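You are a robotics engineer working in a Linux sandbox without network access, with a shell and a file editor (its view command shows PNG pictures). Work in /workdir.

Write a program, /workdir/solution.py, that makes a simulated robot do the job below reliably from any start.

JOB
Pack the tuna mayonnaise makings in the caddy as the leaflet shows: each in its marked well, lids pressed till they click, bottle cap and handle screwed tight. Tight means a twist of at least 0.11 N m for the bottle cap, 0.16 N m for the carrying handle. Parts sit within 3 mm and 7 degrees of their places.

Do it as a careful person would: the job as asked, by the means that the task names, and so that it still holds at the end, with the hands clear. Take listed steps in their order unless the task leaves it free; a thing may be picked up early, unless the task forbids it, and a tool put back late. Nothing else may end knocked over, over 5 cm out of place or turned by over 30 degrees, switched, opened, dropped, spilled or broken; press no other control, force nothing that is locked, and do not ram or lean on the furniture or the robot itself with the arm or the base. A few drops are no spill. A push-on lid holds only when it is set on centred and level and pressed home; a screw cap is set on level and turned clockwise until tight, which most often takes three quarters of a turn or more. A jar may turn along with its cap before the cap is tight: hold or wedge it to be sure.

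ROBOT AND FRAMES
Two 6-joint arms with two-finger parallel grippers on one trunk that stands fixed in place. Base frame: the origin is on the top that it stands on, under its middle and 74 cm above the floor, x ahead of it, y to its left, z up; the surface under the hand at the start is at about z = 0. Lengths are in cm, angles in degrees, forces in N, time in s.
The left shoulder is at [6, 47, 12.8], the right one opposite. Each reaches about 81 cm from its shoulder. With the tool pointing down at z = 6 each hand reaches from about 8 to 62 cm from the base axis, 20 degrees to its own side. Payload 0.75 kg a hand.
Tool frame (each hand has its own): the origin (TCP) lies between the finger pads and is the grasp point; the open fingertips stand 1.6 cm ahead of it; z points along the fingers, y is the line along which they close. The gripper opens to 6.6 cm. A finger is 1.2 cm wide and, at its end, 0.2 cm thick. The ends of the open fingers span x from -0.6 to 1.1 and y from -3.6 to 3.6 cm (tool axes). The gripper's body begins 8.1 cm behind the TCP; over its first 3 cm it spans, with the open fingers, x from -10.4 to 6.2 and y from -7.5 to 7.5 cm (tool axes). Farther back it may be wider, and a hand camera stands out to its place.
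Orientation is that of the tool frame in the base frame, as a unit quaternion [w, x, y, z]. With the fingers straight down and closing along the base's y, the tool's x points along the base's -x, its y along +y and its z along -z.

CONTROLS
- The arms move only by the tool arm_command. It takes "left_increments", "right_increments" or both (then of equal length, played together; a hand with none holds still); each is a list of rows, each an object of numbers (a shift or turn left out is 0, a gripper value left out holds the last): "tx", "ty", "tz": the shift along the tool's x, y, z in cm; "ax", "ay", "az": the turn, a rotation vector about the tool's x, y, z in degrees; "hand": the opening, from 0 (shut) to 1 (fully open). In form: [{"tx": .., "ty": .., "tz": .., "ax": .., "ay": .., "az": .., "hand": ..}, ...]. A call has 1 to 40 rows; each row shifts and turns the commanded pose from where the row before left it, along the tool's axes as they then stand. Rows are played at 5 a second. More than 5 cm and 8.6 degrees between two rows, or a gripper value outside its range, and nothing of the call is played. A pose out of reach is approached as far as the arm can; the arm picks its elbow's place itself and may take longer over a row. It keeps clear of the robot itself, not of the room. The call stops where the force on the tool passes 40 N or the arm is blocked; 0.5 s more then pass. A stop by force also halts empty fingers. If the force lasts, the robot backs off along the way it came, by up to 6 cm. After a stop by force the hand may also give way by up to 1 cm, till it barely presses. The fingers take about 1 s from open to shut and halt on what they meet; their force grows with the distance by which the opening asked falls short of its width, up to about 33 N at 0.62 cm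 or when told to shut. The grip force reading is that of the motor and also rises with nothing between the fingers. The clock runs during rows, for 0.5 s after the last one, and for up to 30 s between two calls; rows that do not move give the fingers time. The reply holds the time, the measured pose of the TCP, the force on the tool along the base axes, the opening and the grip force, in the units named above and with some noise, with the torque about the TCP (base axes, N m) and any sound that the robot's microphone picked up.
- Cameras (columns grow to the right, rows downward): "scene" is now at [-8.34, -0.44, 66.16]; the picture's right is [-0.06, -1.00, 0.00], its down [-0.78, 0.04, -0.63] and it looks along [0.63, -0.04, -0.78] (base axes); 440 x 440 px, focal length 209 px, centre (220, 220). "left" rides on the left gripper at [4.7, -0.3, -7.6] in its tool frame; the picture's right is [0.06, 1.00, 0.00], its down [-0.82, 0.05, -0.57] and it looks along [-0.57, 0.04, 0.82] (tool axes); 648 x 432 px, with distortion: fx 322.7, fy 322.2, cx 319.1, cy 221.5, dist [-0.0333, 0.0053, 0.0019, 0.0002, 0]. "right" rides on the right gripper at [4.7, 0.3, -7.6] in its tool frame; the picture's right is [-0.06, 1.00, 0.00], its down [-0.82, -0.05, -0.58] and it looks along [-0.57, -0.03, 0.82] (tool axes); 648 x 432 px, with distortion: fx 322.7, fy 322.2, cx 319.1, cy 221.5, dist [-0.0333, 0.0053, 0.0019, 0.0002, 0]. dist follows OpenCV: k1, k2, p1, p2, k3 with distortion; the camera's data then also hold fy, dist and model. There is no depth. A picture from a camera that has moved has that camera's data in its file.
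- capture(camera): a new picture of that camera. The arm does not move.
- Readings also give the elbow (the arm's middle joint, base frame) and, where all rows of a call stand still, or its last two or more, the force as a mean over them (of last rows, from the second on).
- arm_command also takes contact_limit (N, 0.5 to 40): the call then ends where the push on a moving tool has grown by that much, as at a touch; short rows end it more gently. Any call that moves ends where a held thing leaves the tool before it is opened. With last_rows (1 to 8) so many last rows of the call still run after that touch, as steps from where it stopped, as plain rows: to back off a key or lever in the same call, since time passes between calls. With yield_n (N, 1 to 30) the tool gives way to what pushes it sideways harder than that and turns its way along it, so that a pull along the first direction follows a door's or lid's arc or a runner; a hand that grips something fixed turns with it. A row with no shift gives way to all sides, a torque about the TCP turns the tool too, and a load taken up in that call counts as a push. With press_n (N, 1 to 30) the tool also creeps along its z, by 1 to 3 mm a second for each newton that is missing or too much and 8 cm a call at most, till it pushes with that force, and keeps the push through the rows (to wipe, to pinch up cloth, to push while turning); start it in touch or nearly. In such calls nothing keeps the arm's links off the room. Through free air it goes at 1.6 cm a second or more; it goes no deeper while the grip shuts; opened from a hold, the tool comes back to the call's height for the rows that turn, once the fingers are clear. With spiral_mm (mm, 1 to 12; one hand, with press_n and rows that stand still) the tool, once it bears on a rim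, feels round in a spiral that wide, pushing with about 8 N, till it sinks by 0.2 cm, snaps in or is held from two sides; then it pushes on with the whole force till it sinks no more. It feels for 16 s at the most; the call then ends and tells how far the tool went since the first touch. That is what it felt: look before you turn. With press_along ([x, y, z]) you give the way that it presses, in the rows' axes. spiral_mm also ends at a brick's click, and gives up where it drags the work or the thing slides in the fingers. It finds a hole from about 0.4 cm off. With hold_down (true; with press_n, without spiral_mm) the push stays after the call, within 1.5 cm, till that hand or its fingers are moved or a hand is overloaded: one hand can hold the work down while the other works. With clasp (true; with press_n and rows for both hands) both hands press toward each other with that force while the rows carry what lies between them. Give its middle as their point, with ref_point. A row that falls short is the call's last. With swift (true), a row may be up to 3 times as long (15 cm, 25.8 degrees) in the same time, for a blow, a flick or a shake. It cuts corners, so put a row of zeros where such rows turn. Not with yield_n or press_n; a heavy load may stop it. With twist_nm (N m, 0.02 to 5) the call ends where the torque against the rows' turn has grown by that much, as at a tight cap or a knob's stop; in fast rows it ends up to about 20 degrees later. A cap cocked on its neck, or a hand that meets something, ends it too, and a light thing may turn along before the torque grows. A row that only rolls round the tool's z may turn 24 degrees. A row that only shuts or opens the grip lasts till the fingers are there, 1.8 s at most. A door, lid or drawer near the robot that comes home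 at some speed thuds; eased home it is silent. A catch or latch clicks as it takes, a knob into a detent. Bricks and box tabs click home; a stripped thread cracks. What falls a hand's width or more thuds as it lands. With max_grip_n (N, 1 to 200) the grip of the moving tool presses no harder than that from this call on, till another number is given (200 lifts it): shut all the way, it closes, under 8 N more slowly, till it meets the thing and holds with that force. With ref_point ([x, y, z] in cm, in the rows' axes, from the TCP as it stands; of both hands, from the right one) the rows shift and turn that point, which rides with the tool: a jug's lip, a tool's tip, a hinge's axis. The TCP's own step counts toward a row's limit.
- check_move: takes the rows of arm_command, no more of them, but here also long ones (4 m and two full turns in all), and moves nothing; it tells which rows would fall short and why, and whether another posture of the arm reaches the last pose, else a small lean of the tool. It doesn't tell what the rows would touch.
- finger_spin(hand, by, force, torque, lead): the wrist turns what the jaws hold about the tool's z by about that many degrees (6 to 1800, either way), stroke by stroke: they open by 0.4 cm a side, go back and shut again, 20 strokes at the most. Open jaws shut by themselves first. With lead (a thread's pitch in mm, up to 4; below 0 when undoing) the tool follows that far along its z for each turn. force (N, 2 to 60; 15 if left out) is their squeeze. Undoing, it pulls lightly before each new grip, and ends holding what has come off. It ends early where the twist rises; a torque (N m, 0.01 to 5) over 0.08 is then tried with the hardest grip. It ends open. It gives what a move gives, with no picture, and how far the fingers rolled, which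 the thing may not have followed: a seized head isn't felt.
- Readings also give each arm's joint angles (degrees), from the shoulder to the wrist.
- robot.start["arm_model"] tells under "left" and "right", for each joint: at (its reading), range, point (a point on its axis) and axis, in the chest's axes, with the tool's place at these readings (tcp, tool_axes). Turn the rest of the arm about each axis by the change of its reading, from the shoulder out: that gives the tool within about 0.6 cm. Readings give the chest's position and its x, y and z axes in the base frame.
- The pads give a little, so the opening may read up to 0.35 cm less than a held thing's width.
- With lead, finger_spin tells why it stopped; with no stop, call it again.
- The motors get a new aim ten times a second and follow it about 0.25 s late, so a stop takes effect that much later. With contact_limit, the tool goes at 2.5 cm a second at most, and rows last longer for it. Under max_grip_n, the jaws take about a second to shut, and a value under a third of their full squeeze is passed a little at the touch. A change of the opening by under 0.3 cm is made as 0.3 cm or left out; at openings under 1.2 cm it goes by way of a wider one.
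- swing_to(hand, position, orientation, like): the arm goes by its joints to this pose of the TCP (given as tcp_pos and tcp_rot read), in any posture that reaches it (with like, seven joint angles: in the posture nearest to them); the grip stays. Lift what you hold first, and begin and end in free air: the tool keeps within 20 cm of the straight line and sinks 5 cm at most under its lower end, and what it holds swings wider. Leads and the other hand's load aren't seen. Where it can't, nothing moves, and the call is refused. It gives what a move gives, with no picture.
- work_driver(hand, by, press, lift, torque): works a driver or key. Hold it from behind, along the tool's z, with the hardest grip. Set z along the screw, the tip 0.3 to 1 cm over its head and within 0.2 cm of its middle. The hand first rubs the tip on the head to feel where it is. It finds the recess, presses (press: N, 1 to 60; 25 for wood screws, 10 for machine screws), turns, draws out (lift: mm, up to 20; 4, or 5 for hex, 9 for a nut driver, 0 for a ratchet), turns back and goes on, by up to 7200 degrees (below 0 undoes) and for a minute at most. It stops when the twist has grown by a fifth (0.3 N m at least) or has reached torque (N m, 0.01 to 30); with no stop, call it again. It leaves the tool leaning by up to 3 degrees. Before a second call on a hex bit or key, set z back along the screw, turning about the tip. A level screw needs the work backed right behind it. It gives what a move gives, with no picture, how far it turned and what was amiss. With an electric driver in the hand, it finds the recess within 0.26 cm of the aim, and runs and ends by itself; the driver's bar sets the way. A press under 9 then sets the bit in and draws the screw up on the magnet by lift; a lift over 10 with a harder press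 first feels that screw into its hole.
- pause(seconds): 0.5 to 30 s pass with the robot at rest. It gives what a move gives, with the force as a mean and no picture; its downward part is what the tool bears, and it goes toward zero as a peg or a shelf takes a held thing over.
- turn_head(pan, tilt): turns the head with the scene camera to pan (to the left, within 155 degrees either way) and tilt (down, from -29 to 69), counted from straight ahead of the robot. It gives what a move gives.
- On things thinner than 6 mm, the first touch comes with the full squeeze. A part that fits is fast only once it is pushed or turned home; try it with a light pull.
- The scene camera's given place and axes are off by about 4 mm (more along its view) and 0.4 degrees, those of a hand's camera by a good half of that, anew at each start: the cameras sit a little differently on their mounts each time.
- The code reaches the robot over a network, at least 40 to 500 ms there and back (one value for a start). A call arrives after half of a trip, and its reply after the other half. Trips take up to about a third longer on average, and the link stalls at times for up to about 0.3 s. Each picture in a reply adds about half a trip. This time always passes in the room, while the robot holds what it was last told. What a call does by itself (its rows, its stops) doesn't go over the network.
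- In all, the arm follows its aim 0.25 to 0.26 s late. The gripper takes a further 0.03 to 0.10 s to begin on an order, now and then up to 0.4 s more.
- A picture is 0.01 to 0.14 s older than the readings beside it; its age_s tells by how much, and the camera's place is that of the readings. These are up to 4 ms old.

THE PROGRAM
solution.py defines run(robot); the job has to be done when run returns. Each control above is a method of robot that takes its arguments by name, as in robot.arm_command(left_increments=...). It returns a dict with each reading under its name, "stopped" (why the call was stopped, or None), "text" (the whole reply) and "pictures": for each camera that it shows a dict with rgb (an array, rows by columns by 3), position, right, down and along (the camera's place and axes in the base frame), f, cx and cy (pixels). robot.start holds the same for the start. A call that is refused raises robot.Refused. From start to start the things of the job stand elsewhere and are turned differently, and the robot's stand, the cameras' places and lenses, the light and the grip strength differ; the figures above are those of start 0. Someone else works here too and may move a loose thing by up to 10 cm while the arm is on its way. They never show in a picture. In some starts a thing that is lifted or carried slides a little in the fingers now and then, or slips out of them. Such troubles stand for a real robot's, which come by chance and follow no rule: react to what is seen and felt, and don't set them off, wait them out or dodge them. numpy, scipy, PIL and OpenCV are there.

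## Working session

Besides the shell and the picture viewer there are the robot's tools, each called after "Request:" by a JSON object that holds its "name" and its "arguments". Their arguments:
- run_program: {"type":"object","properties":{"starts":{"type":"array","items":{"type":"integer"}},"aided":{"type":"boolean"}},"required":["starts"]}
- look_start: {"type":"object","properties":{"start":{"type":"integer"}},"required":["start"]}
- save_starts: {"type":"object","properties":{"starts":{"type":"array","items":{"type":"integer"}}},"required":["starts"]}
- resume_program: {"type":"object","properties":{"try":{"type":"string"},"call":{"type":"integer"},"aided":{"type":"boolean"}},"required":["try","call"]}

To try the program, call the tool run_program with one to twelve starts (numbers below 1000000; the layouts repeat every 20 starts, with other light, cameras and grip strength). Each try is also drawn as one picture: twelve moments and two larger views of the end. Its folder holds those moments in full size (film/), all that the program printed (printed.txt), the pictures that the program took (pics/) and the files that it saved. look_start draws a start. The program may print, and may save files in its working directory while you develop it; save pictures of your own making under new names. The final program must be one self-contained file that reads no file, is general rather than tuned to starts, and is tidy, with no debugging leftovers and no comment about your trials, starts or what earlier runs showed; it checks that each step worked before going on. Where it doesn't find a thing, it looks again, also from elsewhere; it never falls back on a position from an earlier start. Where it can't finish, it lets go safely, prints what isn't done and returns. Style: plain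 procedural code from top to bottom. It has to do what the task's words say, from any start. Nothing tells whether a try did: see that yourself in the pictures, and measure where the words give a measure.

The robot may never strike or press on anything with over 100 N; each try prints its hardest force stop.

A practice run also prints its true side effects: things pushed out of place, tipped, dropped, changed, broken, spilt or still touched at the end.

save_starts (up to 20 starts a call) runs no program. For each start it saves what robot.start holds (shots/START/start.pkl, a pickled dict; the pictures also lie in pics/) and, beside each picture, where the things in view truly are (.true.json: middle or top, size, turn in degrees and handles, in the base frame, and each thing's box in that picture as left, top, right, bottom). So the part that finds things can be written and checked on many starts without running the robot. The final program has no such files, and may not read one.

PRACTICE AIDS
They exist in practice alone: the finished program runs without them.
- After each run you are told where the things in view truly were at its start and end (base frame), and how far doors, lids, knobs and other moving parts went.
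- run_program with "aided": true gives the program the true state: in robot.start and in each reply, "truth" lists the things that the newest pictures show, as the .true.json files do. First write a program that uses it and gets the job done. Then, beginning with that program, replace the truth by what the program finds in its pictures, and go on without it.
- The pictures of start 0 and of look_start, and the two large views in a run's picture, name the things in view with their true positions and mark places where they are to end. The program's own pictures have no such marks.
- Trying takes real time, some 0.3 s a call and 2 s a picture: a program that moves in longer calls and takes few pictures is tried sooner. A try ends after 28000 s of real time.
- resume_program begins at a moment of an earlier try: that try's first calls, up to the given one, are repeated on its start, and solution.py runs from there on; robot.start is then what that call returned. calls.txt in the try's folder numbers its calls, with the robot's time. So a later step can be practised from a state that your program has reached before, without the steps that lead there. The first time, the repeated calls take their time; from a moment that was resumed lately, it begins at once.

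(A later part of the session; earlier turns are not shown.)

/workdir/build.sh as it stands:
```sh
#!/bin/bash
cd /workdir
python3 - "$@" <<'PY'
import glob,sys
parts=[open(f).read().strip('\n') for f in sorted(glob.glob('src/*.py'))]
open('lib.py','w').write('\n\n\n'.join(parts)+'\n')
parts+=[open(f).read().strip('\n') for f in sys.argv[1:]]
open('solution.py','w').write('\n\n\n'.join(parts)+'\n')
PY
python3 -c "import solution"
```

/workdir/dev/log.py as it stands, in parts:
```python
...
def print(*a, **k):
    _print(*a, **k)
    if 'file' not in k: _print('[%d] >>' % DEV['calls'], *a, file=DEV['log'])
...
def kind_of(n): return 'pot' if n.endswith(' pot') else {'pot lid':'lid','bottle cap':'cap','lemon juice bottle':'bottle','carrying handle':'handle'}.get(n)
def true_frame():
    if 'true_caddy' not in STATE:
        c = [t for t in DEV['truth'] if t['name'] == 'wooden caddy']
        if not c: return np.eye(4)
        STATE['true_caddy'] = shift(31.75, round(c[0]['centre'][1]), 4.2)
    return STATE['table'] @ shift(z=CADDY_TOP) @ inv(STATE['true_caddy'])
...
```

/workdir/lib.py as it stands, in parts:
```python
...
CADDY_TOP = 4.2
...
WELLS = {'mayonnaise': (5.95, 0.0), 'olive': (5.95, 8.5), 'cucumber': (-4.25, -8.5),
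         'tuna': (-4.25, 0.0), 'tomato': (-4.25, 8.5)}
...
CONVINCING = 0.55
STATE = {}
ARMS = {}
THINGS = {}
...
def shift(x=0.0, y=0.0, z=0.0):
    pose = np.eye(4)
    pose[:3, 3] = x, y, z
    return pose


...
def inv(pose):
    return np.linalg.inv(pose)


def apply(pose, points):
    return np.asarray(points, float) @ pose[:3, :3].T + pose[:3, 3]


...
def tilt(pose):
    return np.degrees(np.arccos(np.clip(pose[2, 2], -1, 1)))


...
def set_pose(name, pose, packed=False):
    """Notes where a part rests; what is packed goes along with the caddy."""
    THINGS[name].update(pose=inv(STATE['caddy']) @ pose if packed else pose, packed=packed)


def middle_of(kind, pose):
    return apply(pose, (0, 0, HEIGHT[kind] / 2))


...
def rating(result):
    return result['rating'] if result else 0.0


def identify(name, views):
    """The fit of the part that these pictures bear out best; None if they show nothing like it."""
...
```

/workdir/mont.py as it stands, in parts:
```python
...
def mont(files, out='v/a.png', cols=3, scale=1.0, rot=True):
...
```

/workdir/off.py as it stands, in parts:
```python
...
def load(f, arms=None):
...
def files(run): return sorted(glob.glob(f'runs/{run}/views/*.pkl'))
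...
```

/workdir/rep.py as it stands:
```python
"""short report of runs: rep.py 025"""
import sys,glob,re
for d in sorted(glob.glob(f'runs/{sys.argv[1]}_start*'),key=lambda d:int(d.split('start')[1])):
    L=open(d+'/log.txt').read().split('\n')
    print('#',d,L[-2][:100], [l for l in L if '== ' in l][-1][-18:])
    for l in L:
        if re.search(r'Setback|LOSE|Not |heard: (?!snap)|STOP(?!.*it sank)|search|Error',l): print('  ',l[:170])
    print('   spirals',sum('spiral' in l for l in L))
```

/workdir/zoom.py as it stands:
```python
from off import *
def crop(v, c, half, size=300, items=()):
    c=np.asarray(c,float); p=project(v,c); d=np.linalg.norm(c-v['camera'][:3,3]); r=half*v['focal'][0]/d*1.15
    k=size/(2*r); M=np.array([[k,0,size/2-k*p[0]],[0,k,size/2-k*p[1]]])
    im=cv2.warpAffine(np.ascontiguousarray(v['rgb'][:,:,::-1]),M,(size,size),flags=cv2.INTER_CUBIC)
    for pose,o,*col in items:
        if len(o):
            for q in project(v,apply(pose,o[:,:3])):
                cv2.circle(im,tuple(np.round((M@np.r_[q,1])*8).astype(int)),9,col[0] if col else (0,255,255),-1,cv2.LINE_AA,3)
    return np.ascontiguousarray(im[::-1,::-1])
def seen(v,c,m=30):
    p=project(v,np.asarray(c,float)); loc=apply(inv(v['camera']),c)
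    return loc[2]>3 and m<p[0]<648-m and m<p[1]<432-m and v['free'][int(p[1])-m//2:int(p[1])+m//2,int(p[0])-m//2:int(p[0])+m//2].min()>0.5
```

```bash
cd /workdir && cat d3.py; ls runs | tr '\n' ' '; cat > ev8.py <<'EOF'
"""replay survey offline: ev8.py run..."""
import sys,time
from off import *
import lib
def true_parts(vs):
    seen={}
    for v in vs:
        for t in v['truth'] or ():
            if kind_of(t['name']): seen[(t['name'],tuple(np.round(t['centre'],0)))]=t
    return list(seen.values())
for run in sys.argv[1:]:
    vs=[]
    for f in files(run):
        d=pickle.load(open(f,'rb'))
        if d['tag']=='survey' and all(t['pose'] is None for t in d['things'].values()): vs.append(load(f))
        elif vs: break
    if not THINGS:
        kinds = {**{name: 'pot' for name in WELLS}, 'bottle': 'bottle', 'cap': 'cap', **{f'lid {number}': 'lid' for number in range(1, 6)}, 'handle': 'handle'}
        for name, kind in kinds.items(): THINGS[name] = {'kind': kind, 'pose': None, 'packed': False, 'last seen': None}
    for a in ARMS.values(): a['held']=None
    T=true_parts(vs)
    c=[t for v in vs for t in v['truth'] if t['name']=='wooden caddy'][0]
    F=STATE['table']@shift(z=CADDY_TOP)@inv(shift(31.75,round(c['centre'][1]),4.2))
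    t0=time.process_time(); out=[]
    for name in THINGS:
        r=identify(name,vs)
        k=THINGS[name]['kind']
        if rating(r)>CONVINCING: set_pose(name,r['pose'])
        if r is None: out.append(name+' none'); continue
        m=middle_of(k,r['pose'])
        cand=[(np.linalg.norm(apply(F,t['centre'])-m),t) for t in T if kind_of(t['name'])==k and (k!='pot' or name in t['name'])]
        d,t=min(cand,key=lambda x:x[0]) if cand else (99,{'tilt':-1})
        if d>0.5 or rating(r)<0.62 or t['tilt'] not in (0,) and k=='lid': out.append('%s r%.2f d%.1f tilt %.0f/%d'%(name,rating(r),d,tilt(r['pose']),t['tilt']))
    print(run,len(vs),'%.0fs'%(time.process_time()-t0),'; '.join(out),flush=True)
EOF
./build.sh dev/log.py; export OMP_NUM_THREADS=1; (python3 ev8.py 025_start20 025_start23 025_start25 > f1.txt 2>&1 &) ; python3 ev8.py 025_start32 025_start35 025_start39 ; sleep 10; cat f1.txt
```

```text
from zoom import *
v=load('runs/025_start39/views/0171.pkl')
d=pickle.load(open('runs/025_start39/state_171.pkl','rb')); ARMS.update(d['arms']); THINGS.update(d['things']); STATE.update(d['state'])
hand,name='left','cucumber'
goal=(STATE['caddy']@shift(*WELLS[name],-WELL_DEPTH),())
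c=carrying_plan(name,goal); print(c['hand'],c['ease'],180-tilt(c['grip']))
g=grasp_pose(hand,name,c['grip'],pose_of(name)); goal=raised(hand,g@shift(z=-6),1); start=tool_pose(hand)
print(step_of(start),inverse(hand,start),inverse(hand,g),inverse(hand,goal),joint_room(hand,goal))
print('ends',gap_along(hand,[start]),gap_along(hand,[goal]))
lowest=max(start[2,3],goal[2,3])
for level in np.arange(lowest,38,3):
    up, over = (raised(hand, pose, level - pose[2, 3]) for pose in (start, goal))
    legs = [[within_reach(hand, pose) for pose in line(hand, a, b, step)] for a, b, step in ((start, up, 1.5), (up, over, 2.2), (over, goal, 1.5))]
    print(level,[round(gap_along(hand,l),2) for l in legs],min(joint_room(hand,p) for p in legs[1]),inverse(hand,over))
print(JOINT_LOW,JOINT_HIGH,ARMS[hand]['offsets'],STATE['robot'] if 'robot' in STATE else '')
002_start1 003_start1 004_start1 005_start1 005_start5 005_start9 006_start9 007_start5 008_start0 008_start12 008_start15 008_start3 008_start4 009_start0 010_start0 011_start0 012_start0 013_start0 014_start0 015_start0 016_start0 017_start0 018_start0 019_start0 020_start0 021_start3 021_start7 022_start3 022_start7 023_start3 024_start3 025_start20 025_start23 025_start25 025_start32 025_start35 025_start39 026_start35 027_start35 028_start35 029_start35 025_start32 12 9s lid 4 r0.94 d0.1 tilt 17/17; lid 5 r0.98 d0.1 tilt 24/25
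025_start35 12 12s handle r0.41 d14.5 tilt 87/0
025_start39 11 9s olive r0.11 d45.7 tilt 90/0
025_start20 12 11s 
025_start23 12 8s bottle r0.77 d0.6 tilt 0/0; lid 5 r0.90 d0.2 tilt 14/14
025_start25 11 13s lid 5 r0.41 d13.4 tilt 9/0; handle r0.47 d0.9 tilt 87/86
```

```bash
cd /workdir && export OMP_NUM_THREADS=1; python3 d3.py 2>&1 | head -12; ./build.sh dev/log.py && echo ok
```

```text
left 6.952271982432388 28.0
[ 29.7   42.3   25.09  -0.19 179.73  -3.28] [  9.55 -22.56 108.2    2.02  93.76   9.82] [ 43.62 -14.53 146.48  -5.04  20.09   7.91] [ 43.1  -28.77 143.18  -2.44  37.56   4.65] 0.4723387323897157
ends 7.7817840576171875 4.696059226989746
25.087266192784764 [7.78, 8.95, 4.7] 0.6511276749083414 [ 38.21 -30.28 118.35   0.91  63.85  -2.  ]
28.087266192784764 [7.78, 8.96, 4.7] 0.6023156289498655 [ 38.65 -30.18 112.53   0.65  69.56  -1.43]
31.087266192784764 [7.78, 8.96, 4.7] 0.5702426622038246 [ 39.57 -29.86 106.49   0.18  75.28  -0.43]
34.08726619278477 [7.78, 8.96, 4.7] 0.5776396923790905 [ 41.02 -29.32 100.16  -0.52  81.08   0.97]
37.08726619278477 [7.78, 8.96, 4.7] 0.6752181070663088 [ 43.1  -28.49  93.42  -1.49  87.02   2.8 ]
[-120.  -85.   20. -100. -100. -166.] [120.  66. 160. 100. 121. 166.] [-0.99 -0.35  0.09  1.28  3.62  1.54] 
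ok
```

Request:
{"name": "run_program", "arguments": {"starts": [43,45,52,54,55,59], "aided": true}}

```text
start 43: the program ran to its end; ended at 996 s after 561 calls; force stops 0; side effects: none; picture: runs/030_start43/film.png
truly, at the start (base frame, cm): red tomato pot middle [32.0, 16.0, 3.6], turned -90.0 degrees; yellow tuna pot middle [28.0, -21.3, 3.6], turned 0.0 degrees; green cucumber pot middle [37.5, 33.7, 3.6], turned 63.0 degrees; purple olive pot middle [32.5, -39.5, 3.6], turned -148.0 degrees; blue mayonnaise pot middle [48.9, 31.2, 3.6], turned -92.0 degrees; lemon juice bottle middle [46.7, 3.6, 5.5], turned -61.0 degrees; pot lid middle [40.0, -22.0, 1.8], turned -90.0 degrees; pot lid middle [42.3, -37.4, 1.8], turned -113.0 degrees; pot lid middle [34.9, 23.7, 1.8], turned 159.0 degrees; pot lid middle [53.3, 23.0, 1.2], turned 99.0 degrees; pot lid middle [33.7, -30.8, 1.8], turned 1.0 degrees; bottle cap middle [49.0, -39.7, 2.1], turned -178.0 degrees; carrying handle middle [46.0, -8.8, 2.5], turned 9.0 degrees; wooden caddy middle [31.8, -3.0, 3.4], turned -90.0 degrees; makings board middle [36.0, -3.0, 1.4], turned -90.0 degrees; caddy leaflet middle [62.6, -5.8, 13.3], turned -91.0 degrees
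truly, at the end (base frame, cm): red tomato pot middle [27.5, 5.2, 4.8], turned -100.0 degrees; yellow tuna pot middle [27.4, -3.1, 4.8], turned 11.0 degrees; green cucumber pot middle [27.5, -11.7, 4.8], turned 14.0 degrees; purple olive pot middle [37.7, 5.2, 4.8], turned -109.0 degrees; blue mayonnaise pot middle [37.7, -3.3, 4.8], turned -122.0 degrees; lemon juice bottle middle [37.5, -11.8, 6.7], turned 0.0 degrees; pot lid middle [27.5, 5.2, 7.0], turned -59.0 degrees; pot lid middle [37.7, -3.3, 7.0], turned -82.0 degrees; pot lid middle [37.7, 5.2, 7.0], turned 159.0 degrees; pot lid middle [27.4, -3.1, 7.0], turned 50.0 degrees; pot lid middle [27.5, -11.7, 7.0], turned 51.0 degrees; bottle cap middle [37.5, -11.8, 10.5], turned -139.0 degrees; carrying handle middle [32.5, -7.4, 10.9], turned 57.0 degrees; small orange t-shirt middle [17.2, 71.8, 3.2], its own corners (two of the hem, then the upper outer ends) [[25.1, 72.3, 0.1], [17.9, 71.5, 0.1], [12.2, 81.7, 0.1], [22.6, 64.1, 0.1]], the middle of its top edge [8.8, 74.1, 0.5], 20% lying open
Setback: the mayonnaise is not where it was.
Setback: the fingers did not shut on the handle as they should.
The caddy is packed.

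start 45: the program ran to its end; ended at 1440 s after 755 calls; force stops 0; side effects: none; picture: runs/030_start45/film.png
truly, at the start (base frame, cm): red tomato pot middle [29.7, 17.1, 3.6], turned -33.0 degrees; yellow tuna pot middle [22.8, -25.5, 3.6], turned 25.0 degrees; green cucumber pot middle [31.3, 29.9, 3.6], turned -15.0 degrees; purple olive pot middle [27.7, -33.5, 3.6], turned 47.0 degrees; blue mayonnaise pot middle [46.8, -10.2, 3.6], turned 121.0 degrees; lemon juice bottle middle [47.5, 20.0, 5.5], turned -90.0 degrees; pot lid middle [50.5, -33.8, 1.8], turned -174.0 degrees; pot lid middle [40.0, -27.0, 1.8], turned 114.0 degrees; pot lid middle [40.0, 20.0, 1.8], turned -90.0 degrees; pot lid middle [55.2, 20.2, 0.6], turned -42.0 degrees; pot lid middle [30.6, -44.4, 1.8], turned -52.0 degrees; bottle cap middle [49.5, -20.2, 2.1], turned -41.0 degrees; carrying handle middle [46.5, 4.5, 2.5], turned -78.0 degrees; wooden caddy middle [31.7, -8.0, 3.4], turned -90.0 degrees; makings board middle [36.0, -8.0, 1.4], turned -90.0 degrees; caddy leaflet middle [63.0, -8.0, 13.3], turned -90.0 degrees
truly, at the end (base frame, cm): red tomato pot middle [27.6, 0.2, 4.8], turned -53.0 degrees; yellow tuna pot middle [27.5, -8.0, 4.8], turned 35.0 degrees; green cucumber pot middle [27.5, -16.7, 4.8], turned 76.0 degrees; purple olive pot middle [37.9, 0.3, 4.8], turned 78.0 degrees; blue mayonnaise pot middle [37.8, -8.3, 4.8], turned 131.0 degrees; lemon juice bottle middle [37.7, -16.7, 6.7], turned 178.0 degrees; pot lid middle [27.6, 0.2, 7.0], turned -174.0 degrees; pot lid middle [27.5, -16.7, 7.0], turned 114.0 degrees; pot lid middle [37.9, 0.3, 7.0], turned -109.0 degrees; pot lid middle [27.5, -8.0, 7.0], turned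 18.0 degrees; pot lid middle [37.8, -8.3, 7.0], turned -11.0 degrees; bottle cap middle [37.7, -16.7, 10.5], turned -52.0 degrees; carrying handle middle [32.6, -12.4, 10.9], turned 59.0 degrees; small orange t-shirt middle [17.2, 66.8, 3.2], its own corners (two of the hem, then the upper outer ends) [[25.1, 67.3, 0.1], [17.9, 66.5, 0.1], [12.3, 76.7, 0.1], [22.7, 59.1, 0.1]], the middle of its top edge [8.8, 69.1, 0.5], 20% lying open; wooden caddy middle [31.8, -8.2, 3.4], turned -90.0 degrees; makings board middle [36.0, -8.0, 1.4], turned -90.0 degrees
Setback: arm_command was refused: row 11 steps farther than a row can; nothing moved.
Setback: arm_command was refused: row 2 steps farther than a row can; nothing moved.
Setback: arm_command was refused: row 2 steps farther than a row can; nothing moved.
Setback: the lid 2 is not where it was.
The caddy is packed.

start 52: the program ran to its end; ended at 992 s after 625 calls; force stops 0; side effects: none; picture: runs/030_start52/film.png
truly, at the start (base frame, cm): red tomato pot middle [32.0, 16.0, 3.6], turned -90.0 degrees; yellow tuna pot middle [40.2, -22.3, 3.6], turned 23.0 degrees; green cucumber pot middle [32.7, 29.1, 3.6], turned -176.0 degrees; purple olive pot middle [29.3, -27.3, 3.6], turned -58.0 degrees; blue mayonnaise pot middle [40.0, 16.0, 3.6], turned -90.0 degrees; lemon juice bottle middle [44.4, 32.2, 5.5], turned 131.0 degrees; pot lid middle [51.4, -34.2, 1.7], turned -4.0 degrees; pot lid middle [28.0, -35.8, 1.8], turned 96.0 degrees; pot lid middle [52.5, 31.5, 1.4], turned 99.0 degrees; pot lid middle [48.2, 3.6, 1.8], turned 66.0 degrees; pot lid middle [48.3, -19.5, 1.8], turned -175.0 degrees; bottle cap middle [42.7, -40.8, 2.1], turned 162.0 degrees; carrying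 handle middle [47.7, -5.0, 2.4], turned -116.0 degrees; wooden caddy middle [31.8, -3.0, 3.4], turned -90.0 degrees; makings board middle [36.0, -3.0, 1.4], turned -90.0 degrees; caddy leaflet middle [63.0, -3.0, 13.3], turned -90.0 degrees
truly, at the end (base frame, cm): red tomato pot middle [27.6, 5.3, 4.8], turned -120.0 degrees; yellow tuna pot middle [27.6, -3.2, 4.8], turned 44.0 degrees; green cucumber pot middle [27.6, -11.7, 4.8], turned 144.0 degrees; purple olive pot middle [37.7, 5.5, 4.8], turned -39.0 degrees; blue mayonnaise pot middle [37.9, -3.2, 4.8], turned -110.0 degrees; lemon juice bottle middle [44.4, 32.1, 5.5], turned 131.0 degrees; pot lid middle [27.6, 5.3, 7.0], turned 115.0 degrees; pot lid middle [28.1, -35.9, 1.8], turned 96.0 degrees; pot lid middle [37.7, 5.5, 7.0], turned 59.0 degrees; pot lid middle [48.3, 3.5, 1.8], turned 66.0 degrees; pot lid middle [27.6, -11.7, 7.0], turned -153.0 degrees; bottle cap middle [42.8, -40.9, 2.1], turned 162.0 degrees; carrying handle middle [47.9, -5.1, 2.4], turned -116.0 degrees; small orange t-shirt middle [17.2, 71.8, 3.2], its own corners (two of the hem, then the upper outer ends) [[25.1, 72.3, 0.1], [17.9, 71.5, 0.1], [12.2, 81.7, 0.1], [22.6, 64.1, 0.1]], the middle of its top edge [8.8, 74.1, 0.5], 20% lying open; wooden caddy middle [31.9, -3.1, 3.4], turned -90.0 degrees
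Setback: the left hand was stopped in row 8 (left hand): the held thing left the tool; the commanded pose is now the measured one.
Setback: the lid 5 did not click on the tomato pot.
Setback: the lid 5 did not click on the tomato pot.
Setback: the lid 5 did not click on the tomato pot.
Setback: the lid 5 did not click on the tomato pot.
Setback: the lid 5 did not click on the tomato pot.
Setback: the lid 5 did not click on the tomato pot.
Setback: the lid 5 did not click on the tomato pot.
Setback: the lid 5 did not click on the tomato pot.
Not done: the lid on the tomato pot, the lid on the mayonnaise pot, the lid on the tuna pot, the bottle in its well, the cap on the bottle, the handle on its stud.

start 54: the program ran to its end; ended at 979 s after 536 calls; force stops 0; side effects: none; picture: runs/030_start54/film.png
truly, at the start (base frame, cm): red tomato pot middle [28.7, 20.8, 3.6], turned 151.0 degrees; yellow tuna pot middle [23.0, -27.6, 3.6], turned 14.0 degrees; green cucumber pot middle [33.8, 32.5, 3.6], turned 27.0 degrees; purple olive pot middle [44.4, -39.9, 3.6], turned -105.0 degrees; blue mayonnaise pot middle [40.3, 17.5, 3.6], turned 138.0 degrees; lemon juice bottle middle [57.7, 28.2, 2.1], turned 94.0 degrees; pot lid middle [50.8, -30.1, 1.8], turned -20.0 degrees; pot lid middle [31.5, -20.8, 1.8], turned -19.0 degrees; pot lid middle [40.0, 25.0, 1.8], turned -90.0 degrees; pot lid middle [46.1, -5.2, 1.8], turned 170.0 degrees; pot lid middle [47.8, -22.0, 1.8], turned -90.0 degrees; bottle cap middle [35.6, -35.4, 2.1], turned 120.0 degrees; carrying handle middle [48.8, 7.1, 2.5], turned 18.0 degrees; wooden caddy middle [31.8, -3.0, 3.4], turned -90.0 degrees; makings board middle [36.0, -3.0, 1.4], turned -90.0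 degrees; caddy leaflet middle [63.0, -3.0, 13.3], turned -90.0 degrees
truly, at the end (base frame, cm): red tomato pot middle [27.4, 5.5, 4.8], turned 142.0 degrees; yellow tuna pot middle [27.5, -3.1, 4.8], turned 25.0 degrees; green cucumber pot middle [27.5, -11.5, 4.8], turned -12.0 degrees; purple olive pot middle [37.7, 5.5, 4.8], turned -55.0 degrees; blue mayonnaise pot middle [37.8, -3.1, 4.8], turned 114.0 degrees; lemon juice bottle middle [37.7, -11.6, 6.7], turned -2.0 degrees; pot lid middle [37.8, -3.1, 7.0], turned 29.0 degrees; pot lid middle [27.4, 5.5, 7.0], turned -10.0 degrees; pot lid middle [37.7, 5.5, 7.0], turned -110.0 degrees; pot lid middle [27.5, -3.1, 7.0], turned 70.0 degrees; pot lid middle [27.5, -11.5, 7.0], turned -90.0 degrees; bottle cap middle [37.7, -11.6, 10.5], turned 151.0 degrees; carrying handle middle [32.6, -7.3, 10.9], turned 58.0 degrees; small orange t-shirt middle [17.2, 71.8, 3.2], its own corners (two of the hem, then the upper outer ends) [[25.1, 72.3, 0.1], [17.9, 71.5, 0.1], [12.2, 81.7, 0.1], [22.6, 64.1, 0.1]], the middle of its top edge [8.8, 74.1, 0.5], 20% lying open
The caddy is packed.

start 55: the program ran to its end; ended at 1140 s after 568 calls; force stops 0; side effects: none; picture: runs/030_start55/film.png
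truly, at the start (base frame, cm): red tomato pot middle [37.0, 34.9, 3.6], turned 6.0 degrees; yellow tuna pot middle [24.0, -30.4, 3.6], turned -172.0 degrees; green cucumber pot middle [31.8, 18.4, 3.6], turned -73.0 degrees; purple olive pot middle [26.7, -21.4, 3.6], turned -132.0 degrees; blue mayonnaise pot middle [47.3, 2.2, 3.6], turned 74.0 degrees; lemon juice bottle middle [50.1, 31.8, 5.5], turned -139.0 degrees; pot lid middle [35.5, -21.2, 1.8], turned 124.0 degrees; pot lid middle [30.0, -40.7, 1.8], turned -63.0 degrees; pot lid middle [40.0, 25.0, 1.8], turned -90.0 degrees; pot lid middle [43.8, 15.1, 1.8], turned 159.0 degrees; pot lid middle [48.1, -24.6, 1.8], turned 56.0 degrees; bottle cap middle [31.9, -31.8, 2.1], turned 95.0 degrees; carrying handle middle [47.2, -10.0, 7.7], turned -90.0 degrees; wooden caddy middle [31.7, -3.0, 3.4], turned -90.0 degrees; makings board middle [36.0, -3.0, 1.4], turned -90.0 degrees; caddy leaflet middle [63.0, -3.0, 13.3], turned -90.0 degrees
truly, at the end (base frame, cm): red tomato pot middle [27.6, 5.4, 4.8], turned -33.0 degrees; yellow tuna pot middle [27.7, -3.1, 4.8], turned -151.0 degrees; green cucumber pot middle [27.7, -11.6, 4.8], turned -93.0 degrees; purple olive pot middle [37.9, 5.3, 4.8], turned -123.0 degrees; blue mayonnaise pot middle [37.8, -3.2, 4.8], turned 65.0 degrees; lemon juice bottle middle [37.9, -11.6, 6.7], turned -92.0 degrees; pot lid middle [27.7, -11.6, 7.0], turned 115.0 degrees; pot lid middle [27.7, -3.1, 7.0], turned -2.0 degrees; pot lid middle [37.9, 5.3, 7.0], turned -130.0 degrees; pot lid middle [27.6, 5.4, 7.0], turned 141.0 degrees; pot lid middle [37.8, -3.2, 7.0], turned 87.0 degrees; bottle cap middle [37.9, -11.6, 10.5], turned 113.0 degrees; carrying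 handle middle [32.7, -7.4, 10.9], turned -61.0 degrees; small orange t-shirt middle [17.2, 71.8, 3.2], its own corners (two of the hem, then the upper outer ends) [[25.1, 72.3, 0.1], [17.9, 71.5, 0.1], [12.3, 81.7, 0.1], [22.7, 64.1, 0.1]], the middle of its top edge [8.8, 74.1, 0.5], 20% lying open
Setback: the lid 4 is not where it was.
The caddy is packed.

start 59: the program ran to its end; ended at 1097 s after 470 calls; force stops 0; side effects: none; picture: runs/030_start59/film.png
truly, at the start (base frame, cm): red tomato pot middle [44.7, 28.6, 3.6], turned -32.0 degrees; yellow tuna pot middle [22.0, -27.0, 3.6], turned 125.0 degrees; green cucumber pot middle [29.4, 26.4, 3.6], turned 67.0 degrees; purple olive pot middle [26.6, -43.3, 3.6], turned 157.0 degrees; blue mayonnaise pot middle [45.9, 10.5, 3.6], turned -71.0 degrees; lemon juice bottle middle [55.2, 25.9, 4.3], turned 94.0 degrees; pot lid middle [40.9, -34.2, 1.8], turned 95.0 degrees; pot lid middle [48.8, -43.6, 1.8], turned 97.0 degrees; pot lid middle [46.9, 18.0, 1.8], turned -88.0 degrees; pot lid middle [48.1, 0.7, 1.8], turned 66.0 degrees; pot lid middle [36.2, -43.3, 1.8], turned 78.0 degrees; bottle cap middle [29.3, -34.0, 2.1], turned -162.0 degrees; carrying handle middle [48.2, -9.7, 2.4], turned -42.0 degrees; wooden caddy middle [31.8, -8.0, 3.4], turned -90.0 degrees; makings board middle [36.0, -8.0, 1.4], turned -90.0 degrees; caddy leaflet middle [63.3, -9.5, 13.3], turned -90.0 degrees
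truly, at the end (base frame, cm): red tomato pot middle [44.7, 28.6, 3.6], turned -32.0 degrees; yellow tuna pot middle [22.0, -27.0, 3.6], turned 125.0 degrees; green cucumber pot middle [29.4, 26.4, 3.6], turned 67.0 degrees; purple olive pot middle [26.6, -43.3, 3.6], turned 157.0 degrees; blue mayonnaise pot middle [45.9, 10.5, 3.6], turned -71.0 degrees; lemon juice bottle middle [55.2, 25.9, 4.3], turned 94.0 degrees; pot lid middle [40.9, -34.2, 1.8], turned 95.0 degrees; pot lid middle [48.8, -43.6, 1.8], turned 97.0 degrees; pot lid middle [46.9, 18.0, 1.8], turned -88.0 degrees; pot lid middle [48.1, 0.7, 1.8], turned 66.0 degrees; pot lid middle [36.2, -43.3, 1.8], turned 78.0 degrees; bottle cap middle [29.3, -34.0, 2.1], turned -162.0 degrees; carrying handle middle [48.2, -9.7, 2.4], turned -42.0 degrees; wooden caddy middle [31.8, -8.0, 3.4], turned -90.0 degrees; small orange t-shirt middle [17.2, 66.8, 3.2], its own corners (two of the hem, then the upper outer ends) [[25.1, 67.3, 0.1], [17.9, 66.5, 0.1], [12.2, 76.7, 0.1], [22.7, 59.1, 0.1]], the middle of its top edge [8.8, 69.1, 0.5], 20% lying open; makings board middle [36.0, -8.0, 1.4], turned -90.0 degrees
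Setback: arm_command was refused: row 3 steps farther than a row can; nothing moved.
Setback: arm_command was refused: row 10 steps farther than a row can; nothing moved.
Setback: arm_command was refused: row 10 steps farther than a row can; nothing moved.
Setback: arm_command was refused: row 10 steps farther than a row can; nothing moved.
Setback: arm_command was refused: row 3 steps farther than a row can; nothing moved.
Setback: arm_command was refused: row 10 steps farther than a row can; nothing moved.
Setback: arm_command was refused: row 3 steps farther than a row can; nothing moved.
Setback: arm_command was refused: row 3 steps farther than a row can; nothing moved.
Setback: arm_command was refused: row 6 steps farther than a row can; nothing moved.
Setback: arm_command was refused: row 6 steps farther than a row can; nothing moved.
Setback: arm_command was refused: row 6 steps farther than a row can; nothing moved.
Setback: arm_command was refused: row 6 steps farther than a row can; nothing moved.
Setback: arm_command was refused: row 6 steps farther than a row can; nothing moved.
Setback: arm_command was refused: row 6 steps farther than a row can; nothing moved.
Setback: arm_command was refused: row 6 steps farther than a row can; nothing moved.
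Setback: arm_command was refused: row 6 steps farther than a row can; nothing moved.
Not done: finding the caddy and the parts, the mayonnaise pot in its well, the olive pot in its well, the cucumber pot in its well, the tuna pot in its well, the tomato pot in its well, the lid on the olive pot, the lid on the cucumber pot, the lid on the tomato pot, the lid on the mayonnaise pot, the lid on the tuna pot, the bottle in its well, the cap on the bottle, the handle on its stud.
```

```bash
cd /workdir; python3 rep.py 030 | cut -c1-200 | head -70; grep -n "close_pot tomato" -A45 runs/030_start52/log.txt | cut -c1-190
```

```text
# runs/030_start43 [561] >> The caddy is packed. _away cpu 66 t 988
   [71] LOSE 5/0.05/0.00 mayonnaise true [40.8, 26.1, 3.6] t0 | err [ 7.73  5.44 -0.2 ] tilt 0.2
   [71] >> Setback: the mayonnaise is not where it was.
   [74] search mayonnaise
   [462] >> Setback: the fingers did not shut on the handle as they should.
   spirals 0
# runs/030_start45 [752] >> The caddy is packed. way cpu 102 t 1432
   [54] >> Setback: arm_command was refused: row 11 steps farther than a row can; nothing moved.
   [111] >> Setback: arm_command was refused: row 2 steps farther than a row can; nothing moved.
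   [168] >> Setback: arm_command was refused: row 2 steps farther than a row can; nothing moved.
   [235] search handle
   [405] LOSE 29/0.25/0.13 lid 2 true [31.0, 23.5, 1.8] t0 | err [ 9.14 -3.43  0.05] tilt 1.8
   [405] >> Setback: the lid 2 is not where it was.
   [408] search lid 2
   spirals 0
# runs/030_start52 [625] >> Not done: the lid on the tomato pot, the lid on the mayonnaise pot, the lid on the tuna pot _away cpu 73 t 987
   [62] search handle
   [211] STOP arm_command stopped in row 8 (left hand): the held thing left the tool; the commanded pose is now the measured one
   [211] >> Setback: the left hand was stopped in row 8 (left hand): the held thing left the tool; the commanded pose is now the measured one.
   [212] LOSE 66/0.90/0.00 tomato true [31.9, 16.4, 6.0] t1 | err [-1.73 -3.96  5.49] tilt 0.3
   [214] search tomato
   [359] >> Setback: the lid 5 did not click on the tomato pot.
   [397] >> Setback: the lid 5 did not click on the tomato pot.
   [433] >> Setback: the lid 5 did not click on the tomato pot.
   [468] >> Setback: the lid 5 did not click on the tomato pot.
   [507] >> Setback: the lid 5 did not click on the tomato pot.
   [546] >> Setback: the lid 5 did not click on the tomato pot.
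   [588] >> Setback: the lid 5 did not click on the tomato pot.
   [624] >> Setback: the lid 5 did not click on the tomato pot.
   [625] >> Not done: the lid on the tomato pot, the lid on the mayonnaise pot, the lid on the tuna pot, the bottle in its well, the cap on the bottle, the handle on its stu
   spirals 1
# runs/030_start54 [536] >> The caddy is packed. _away cpu 53 t 972
   spirals 0
# runs/030_start55 [568] >> The caddy is packed. way cpu 132 t 1132
   [62] search handle
   [330] LOSE 12/0.10/0.10 lid 4 true [37.5, 16.4, 1.8] t0 | err [ 6.25 -1.16 -0.01] tilt 1.9
   [330] >> Setback: the lid 4 is not where it was.
   spirals 0
# runs/030_start59 [454] >> Not done: finding the caddy and the parts, the mayonnaise pot in its well, the olive pot in away cpu 97 t 1083
   [56] >> Setback: arm_command was refused: row 3 steps farther than a row can; nothing moved.
   [111] >> Setback: arm_command was refused: row 10 steps farther than a row can; nothing moved.
   [166] >> Setback: arm_command was refused: row 10 steps farther than a row can; nothing moved.
   [221] >> Setback: arm_command was refused: row 10 steps farther than a row can; nothing moved.
   [278] >> Setback: arm_command was refused: row 3 steps farther than a row can; nothing moved.
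   [333] >> Setback: arm_command was refused: row 10 steps farther than a row can; nothing moved.
   [390] >> Setback: arm_command was refused: row 3 steps farther than a row can; nothing moved.
   [447] >> Setback: arm_command was refused: row 3 steps farther than a row can; nothing moved.
   [447] >> Setback: arm_command was refused: row 6 steps farther than a row can; nothing moved.
   [448] >> Setback: arm_command was refused: row 6 steps farther than a row can; nothing moved.
   [449] >> Setback: arm_command was refused: row 6 steps farther than a row can; nothing moved.
   [450] >> Setback: arm_command was refused: row 6 steps farther than a row can; nothing moved.
   [451] >> Setback: arm_command was refused: row 6 steps farther than a row can; nothing moved.
   [452] >> Setback: arm_command was refused: row 6 steps farther than a row can; nothing moved.
   [453] >> Setback: arm_command was refused: row 6 steps farther than a row can; nothing moved.
   [454] >> Setback: arm_command was refused: row 6 steps farther than a row can; nothing moved.
   [454] >> Not done: finding the caddy and the parts, the mayonnaise pot in its well, the olive pot in its well, the cucumber pot in its well, the tuna pot in its well, the
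   spirals 0
150:[326] == close_pot tomato cpu 49 t 550
151-[326] pick right lid 5 lean 10
152-[329] look 113/0.95/0.95 lid 5 true [51.4, -34.2, 1.7] t24 | err [0.19 0.12 0.06] tilt 24.1
153-[332] look 105/0.90/0.90 lid 5 true [51.4, -34.2, 1.7] t24 | err [0.18 0.1  0.01] tilt 24.0
154-[334] closed 5.44 q [13.2 42.1 65.7  5.3 88.  -2.4]
155-[336] grip 86/0.86/0.00 lid 5 true [51.2, -34.2, 4.4] t24 | err [0.17 0.03 0.08] tilt 24.4
156-[338] grip 68/0.68/0.00 lid 5 true [27.3, 5.2, 12.1] t2 | err [-0.04 -0.    0.03] tilt 2.0
157-[338] caddy 71/0.97/0.00 [-0.05 -0.    0.   -0.    0.   -0.01]
158-[340] grip 74/0.74/0.00 lid 5 true [27.4, 5.7, 8.9] t0 | err [-0.06 -0.05  0.  ] tilt 0.4
159-[344] lower 0.25 True [ 0.04 -0.05 -0.08]
160-[345] press 5  [-3.0, -4.9, 6.5] [-4.07  8.77  3.79]
161-[348] caddy 85/0.98/0.00 [-0.04 -0.   -0.03 -0.    0.01  0.02]
162-[348] inspect 110/0.93/0.00 lid 5 true [27.6, 5.6, 7.0] t0 | err [-0.08  0.01  0.03] tilt 0.4 beside 0.23 above -0.04 lean 0.4
163-[354] press 10  [0.4, 1.0, 11.0] [-4.1   8.75  5.06]
164-[355] press 16  [-1.1, -3.3, 17.7] [-4.1   8.76  5.05]
165-[356] press 22  [-3.9, -7.0, 25.0] [-4.09  8.78  5.05]
166-[357] press 27  [-3.3, -9.1, 30.4] [-4.09  8.79  5.04]
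167-[358] press 30  [-4.3, -10.5, 31.9] [-4.08  8.8   5.05]
168-[359] >> Setback: the lid 5 did not click on the tomato pot.
169-[359] -- regroup
170-[362] pick left lid 5 lean 0
171-[366] look 90/0.83/0.83 lid 5 true [27.5, 5.5, 7.0] t0 | err [0.02 0.03 0.02] tilt 4.0
172-[370] look 100/0.86/0.86 lid 5 true [27.5, 5.5, 7.0] t0 | err [-0.    0.    0.04] tilt 0.4
173-[374] closed 5.5 q [60.9 24.  84.4  4.1 69.7 -0.3]
174-[376] grip 72/0.71/0.00 lid 5 true [27.4, 5.5, 9.4] t0 | err [-0.02  0.06  0.04] tilt 0.5
175-[378] grip 73/0.72/0.00 lid 5 true [27.4, 5.5, 12.1] t0 | err [ 0.02 -0.02  0.08] tilt 0.1
176-[378] caddy 144/0.89/0.00 [ 0.02  0.03  0.01 -0.    0.   -0.09]
177-[380] grip 81/0.79/0.00 lid 5 true [27.6, 5.1, 9.4] t1 | err [-0.    0.03  0.01] tilt 1.0
178-[385] lower 0.25 True [-0.05  0.07  0.02]
179-[386] press 5  [-0.7, -1.4, 6.3] [-4.18  8.37  4.11]
180-[389] caddy 193/0.91/0.00 [-0.    0.06  0.01  0.02  0.01 -0.1 ]
181-[389] inspect 102/0.88/0.00 lid 5 true [27.4, 5.6, 7.0] t0 | err [0.03 0.   0.06] tilt 0.2 beside 0.14 above -0.06 lean 0.2
182-[392] press 10  [1.0, -1.1, 11.3] [-4.02  8.32  4.97]
183-[393] press 16  [0.2, 2.3, 17.5] [-3.95  8.23  4.97]
184-[394] press 22  [0.2, 3.7, 23.9] [-3.93  8.22  4.97]
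185-[395] press 27  [-1.3, 6.3, 28.5] [-3.92  8.21  4.97]
186-[396] press 30  [-1.5, 6.5, 31.7] [-3.92  8.19  4.97]
187-[397] >> Setback: the lid 5 did not click on the tomato pot.
188-[397] -- regroup
189-[400] pick left lid 5 lean 0
190-[403] look 93/0.85/0.85 lid 5 true [27.4, 5.6, 7.0] t0 | err [0.01 0.03 0.04] tilt 3.6
191-[406] look 100/0.86/0.86 lid 5 true [27.4, 5.6, 7.0] t0 | err [0.03 0.02 0.02] tilt 0.1
192-[408] closed 5.43 q [62.5 22.3 86.6  0.5 67.1 -7.5]
193-[410] grip 80/0.78/0.00 lid 5 true [27.3, 5.8, 9.0] t1 | err [ 0.01 -0.04  0.06] tilt 1.4
194-[412] grip 83/0.81/0.00 lid 5 true [27.4, 5.4, 12.6] t1 | err [ 0.04  0.01 -0.01] tilt 0.5
195-[412] caddy 151/0.89/0.00 [ 0.03  0.01  0.    0.01  0.   -0.1 ]
```

```bash
cd /workdir && sed -n '/^\[20[0-9]\] == /,/^\[326\]/p' runs/030_start52/log.txt | cut -c1-170 | head -75; cat runs/030_start52/printed.txt | tail -30 | cut -c1-400; ls runs/030_start52; cat zoom.py z2.py
```

```text
Setback: the left hand was stopped in row 8 (left hand): the held thing left the tool; the commanded pose is now the measured one.
Setback: the lid 5 did not click on the tomato pot.
Setback: the lid 5 did not click on the tomato pot.
Setback: the lid 5 did not click on the tomato pot.
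Setback: the lid 5 did not click on the tomato pot.
Setback: the lid 5 did not click on the tomato pot.
Setback: the lid 5 did not click on the tomato pot.
Setback: the lid 5 did not click on the tomato pot.
Setback: the lid 5 did not click on the tomato pot.
Not done: the lid on the tomato pot, the lid on the mayonnaise pot, the lid on the tuna pot, the bottle in its well, the cap on the bottle, the handle on its stud.
calls.txt
film
film.png
log.txt
pics
printed.txt
solution.py
state_0.pkl
state_125.pkl
state_166.pkl
state_196.pkl
state_260.pkl
state_298.pkl
state_326.pkl
state_624.pkl
state_65.pkl
state_92.pkl
views
from off import *
def crop(v, c, half, size=300, items=()):
    c=np.asarray(c,float); p=project(v,c); d=np.linalg.norm(c-v['camera'][:3,3]); r=half*v['focal'][0]/d*1.15
    k=size/(2*r); M=np.array([[k,0,size/2-k*p[0]],[0,k,size/2-k*p[1]]])
    im=cv2.warpAffine(np.ascontiguousarray(v['rgb'][:,:,::-1]),M,(size,size),flags=cv2.INTER_CUBIC)
    for pose,o,*col in items:
        if len(o):
            for q in project(v,apply(pose,o[:,:3])):
                cv2.circle(im,tuple(np.round((M@np.r_[q,1])*8).astype(int)),9,col[0] if col else (0,255,255),-1,cv2.LINE_AA,3)
    return np.ascontiguousarray(im[::-1,::-1])
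def seen(v,c,m=30):
    p=project(v,np.asarray(c,float)); loc=apply(inv(v['camera']),c)
    return loc[2]>3 and m<p[0]<648-m and m<p[1]<432-m and v['free'][int(p[1])-m//2:int(p[1])+m//2,int(p[0])-m//2:int(p[0])+m//2].min()>0.5
from zoom import *
import sys
ims=[]
for spec in sys.argv[1:]:
    run,n,name=spec.split(':')
    v=load(f'runs/{run}/views/{int(n):04d}.pkl'); P=pose_of(name); k=THINGS[name]['kind']
    im=crop(v,middle_of(k,P),8 if k=='handle' else 4.2,320,[(P,visible_outline(v,name,P))])
    cv2.putText(im,n,(5,18),0,.6,(0,255,255),2); ims.append(im)
mont(ims,cols=4)
```

```bash
cd /workdir && sed -n '/^\[196\] == /,/^\[326\]/p' runs/030_start52/log.txt | cut -c1-170 | head -75; ls runs/030_start52/views | tr '\n' ' '
```

```text
[196] == pack_in_well tomato cpu 39 t 332
[196] pick left tomato lean 0
[200] look 75/0.71/0.71 tomato true [32.0, 16.0, 3.6] t0 | err [-0.05  0.01 -0.25] tilt 0.1
[203] look 71/0.68/0.68 tomato true [32.0, 16.0, 3.6] t0 | err [-0.07  0.04 -0.13] tilt 0.1
[208] closed 4.67 q [ 49.4  16.4 102.    0.7  61.7  -0.6]
[210] grip 66/0.90/0.00 tomato true [31.9, 16.4, 6.0] t1 | err [-0.06  0.07 -0.14] tilt 1.3
[211] STOP arm_command stopped in row 8 (left hand): the held thing left the tool; the commanded pose is now the measured one
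[211] >> Setback: the left hand was stopped in row 8 (left hand): the held thing left the tool; the commanded pose is now the measured one.
[211] -- regroup
[212] LOSE 66/0.90/0.00 tomato true [31.9, 16.4, 6.0] t1 | err [-1.73 -3.96  5.49] tilt 0.3
[214] search tomato
[217] identify tomato 1 0.70 [27.53 14.07  3.94]
[217] found tomato true [27.4, 13.8, 3.6] t90 | err [-0.14  0.1   0.34] tilt 90.7
[217] pick left tomato lean 90
[220] look 70/0.90/0.72 tomato true [27.4, 13.8, 3.6] t90 | err [-0.2  -0.05  0.16] tilt 90.5
[224] look 55/0.71/0.56 tomato true [27.4, 13.8, 3.6] t90 | err [-0.17 -0.09  0.07] tilt 90.0
[227] closed 4.67 q [ 59.6   3.  130.9  -8.   16.4 104.2]
[229] grip 53/0.93/0.00 tomato true [27.4, 14.0, 6.7] t90 | err [-0.1  -0.07  0.  ] tilt 89.7
[229] -- hand_over tomato
[233] grip 39/0.70/0.00 tomato true [14.9, 0.4, 10.3] t180 | err [-0.03  0.01 -0.01] tilt 0.3
[243] closed 4.65 q [78.6 27.1 71.2  0.4 84.  -7.2]
[244] -- end_hand_over
[249] grip 62/0.89/0.00 tomato true [29.1, -42.4, 22.1] t179 | err [0.16 0.06 0.02] tilt 1.8
[251] grip 38/0.86/0.00 tomato true [27.5, 4.8, 9.9] t179 | err [-0.08 -0.1  -0.09] tilt 1.8
[251] caddy 81/0.98/0.00 [-0.06 -0.03  0.   -0.   -0.    0.  ]
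[253] grip 29/0.83/0.00 tomato true [27.5, 5.6, 7.4] t179 | err [-0.05 -0.05 -0.02] tilt 0.5
[255] lower 1.35 True [-0.06 -0.13  1.09]
[257] press 3  [3.6, 8.8, 4.5] [-4.22  8.4   3.44]
[260] caddy 104/0.96/0.00 [-0.05  0.   -0.01  0.    0.    0.01]
[260] inspect 44/1.00/0.00 tomato true [27.5, 5.4, 4.8] t180 | err [-0.09  0.01 -0.02] tilt 0.1 beside 0.10 above -0.01 lean 0.1
[260] == close_pot olive cpu 42 t 446
[260] pick left lid 4 lean 0
[264] look 103/0.91/0.91 lid 4 true [52.5, 31.5, 1.4] t17 | err [-0.1   0.06 -0.1 ] tilt 16.6
[270] look 111/0.97/0.97 lid 4 true [52.5, 31.5, 1.4] t17 | err [-0.07  0.06 -0.09] tilt 16.8
[275] closed 5.47 q [15.9 46.6 56.7  5.7 92.3  5.3]
[277] grip 96/0.94/0.00 lid 4 true [52.3, 31.5, 3.5] t18 | err [-0.06  0.05 -0.06] tilt 17.4
[279] grip 89/0.86/0.00 lid 4 true [37.5, 5.2, 12.4] t1 | err [ 0.03 -0.01  0.06] tilt 1.5
[279] caddy 85/0.98/0.00 [-0.01 -0.01  0.04  0.    0.01 -0.01]
[281] grip 83/0.81/0.00 lid 4 true [37.4, 5.4, 8.9] t0 | err [ 0.06 -0.02  0.  ] tilt 0.4
[287] lower 0.25 True [-0.02  0.06  0.14]
[288] press 5  [4.3, -3.7, 7.0] [6.09 8.36 4.47]
[291] caddy 121/0.95/0.00 [-0.02  0.03  0.03  0.    0.01 -0.01]
[291] inspect 101/0.88/0.00 lid 4 true [37.7, 5.5, 7.1] t0 | err [-0.01  0.06  0.04] tilt 0.0 beside 0.01 above 0.01 lean 0.0
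[295] press 10  [-0.6, 2.1, 11.1] [6.3  8.05 5.07]
[296] press 16  [0.4, 0.7, 16.0] [6.37 7.93 5.07]
[297] heard: snap
[297] press 22  [-3.3, 4.6, 23.1] [6.36 7.97 4.99]
[298] == close_pot cucumber cpu 45 t 504
[298] pick right lid 1 lean 0
[302] look 100/0.88/0.88 lid 1 true [48.3, -19.5, 1.8] t0 | err [0.1  0.11 0.03] tilt 0.7
[305] look 98/0.87/0.87 lid 1 true [48.3, -19.5, 1.8] t0 | err [0.12 0.08 0.05] tilt 0.9
[307] closed 5.42 q [ 32.3  37.7  72.2   0.4  72.  -12.4]
[309] grip 80/0.81/0.00 lid 1 true [47.9, -19.6, 3.6] t2 | err [0.05 0.1  0.07] tilt 2.1
[311] grip 64/0.65/0.00 lid 1 true [27.3, -11.4, 12.6] t2 | err [ 0.   -0.02  0.02] tilt 1.0
[311] caddy 145/0.99/0.00 [ 0.02 -0.   -0.   -0.01 -0.    0.  ]
[313] grip 78/0.78/0.00 lid 1 true [27.3, -11.5, 9.3] t2 | err [ 0.06 -0.01  0.01] tilt 1.1
[318] lower 0.25 True [-0.01 -0.04  0.23]
[319] press 5  [1.6, 2.0, 6.8] [-4.1  -8.32  3.91]
[322] caddy 173/0.97/0.00 [ 0.03 -0.01  0.01 -0.01 -0.01 -0.04]
[322] inspect 106/0.92/0.00 lid 1 true [27.6, -11.5, 7.1] t0 | err [-0.   -0.02  0.03] tilt 0.0 beside 0.02 above 0.02 lean 0.0
[325] heard: snap
[325] press 10  [-0.9, 1.2, 11.3] [-4.04 -8.11  5.  ]
[326] == close_pot tomato cpu 49 t 550
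0003.pkl 0005.pkl 0007.pkl 0009.pkl 0011.pkl 0013.pkl 0015.pkl 0017.pkl 0019.pkl 0022.pkl 0024.pkl 0026.pkl 0028.pkl 0030.pkl 0032.pkl 0034.pkl 0036.pkl 0039.pkl 0041.pkl 0043.pkl 0045.pkl 0047.pkl 0049.pkl 0052.pkl 0054.pkl 0056.pkl 0058.pkl 0060.pkl 0062.pkl 0065.pkl 0068.pkl 0072.pkl 0077.pkl 0079.pkl 0081.pkl 0092.pkl 0096.pkl 0099.pkl 0105.pkl 0107.pkl 0109.pkl 0125.pkl 0129.pkl 0132.pkl 0137.pkl 0139.pkl 0141.pkl 0154.pkl 0166.pkl 0170.pkl 0173.pkl 0180.pkl 0182.pkl 0184.pkl 0196.pkl 0200.pkl 0203.pkl 0210.pkl 0217.pkl 0220.pkl 0224.pkl 0229.pkl 0233.pkl 0236.pkl 0249.pkl 0251.pkl 0253.pkl 0260.pkl 0264.pkl 0270.pkl 0277.pkl 0279.pkl 0281.pkl 0291.pkl 0302.pkl 0305.pkl 0309.pkl 0311.pkl 0313.pkl 0322.pkl 0329.pkl 0332.pkl 0336.pkl 0338.pkl 0340.pkl 0348.pkl 0366.pkl 0370.pkl 0376.pkl 0378.pkl 0380.pkl 0389.pkl 0403.pkl 0406.pkl 0410.pkl 0412.pkl 0414.pkl 0424.pkl 0439.pkl 0442.pkl 0446.pkl 0448.pkl 0450.pkl 0460.pkl 0474.pkl 0477.pkl 0483.pkl 0485.pkl 0487.pkl 0497.pkl 0513.pkl 0517.pkl 0523.pkl 0525.pkl 0527.pkl 0536.pkl 0552.pkl 0556.pkl 0563.pkl 0565.pkl 0567.pkl 0579.pkl 0594.pkl 0597.pkl 0601.pkl 0603.pkl 0605.pkl 0615.pkl 
```

```bash
cd /workdir && cat > z3.py <<'EOF'
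from zoom import *
import sys
ims=[]
for spec in sys.argv[1:]:
    run,n,name=spec.split(':')
    v=load(f'runs/{run}/views/{int(n):04d}.pkl')
    t=[t for t in v['truth'] if name in t['name']][0]
    c=[t for t in v['truth'] if t['name']=='wooden caddy']
    F=STATE['table']@shift(z=CADDY_TOP)@inv(STATE.get('true_caddy',shift(31.75,-3,4.2)))
    im=crop(v,apply(F,t['centre']),4.2,300)
    cv2.putText(im,n,(5,18),0,.6,(0,255,255),2); ims.append(im)
mont(ims,cols=4)
EOF
export OMP_NUM_THREADS=1; r=030_start52; python3 z3.py $r:200:tomato $r:203:tomato $r:217:tomato $r:220:tomato $r:224:tomato $r:229:tomato $r:233:tomato $r:236:tomato $r:249:tomato $r:260:tomato $r:154:cucumber $r:166:cucumber
```

```text
(no output)
```

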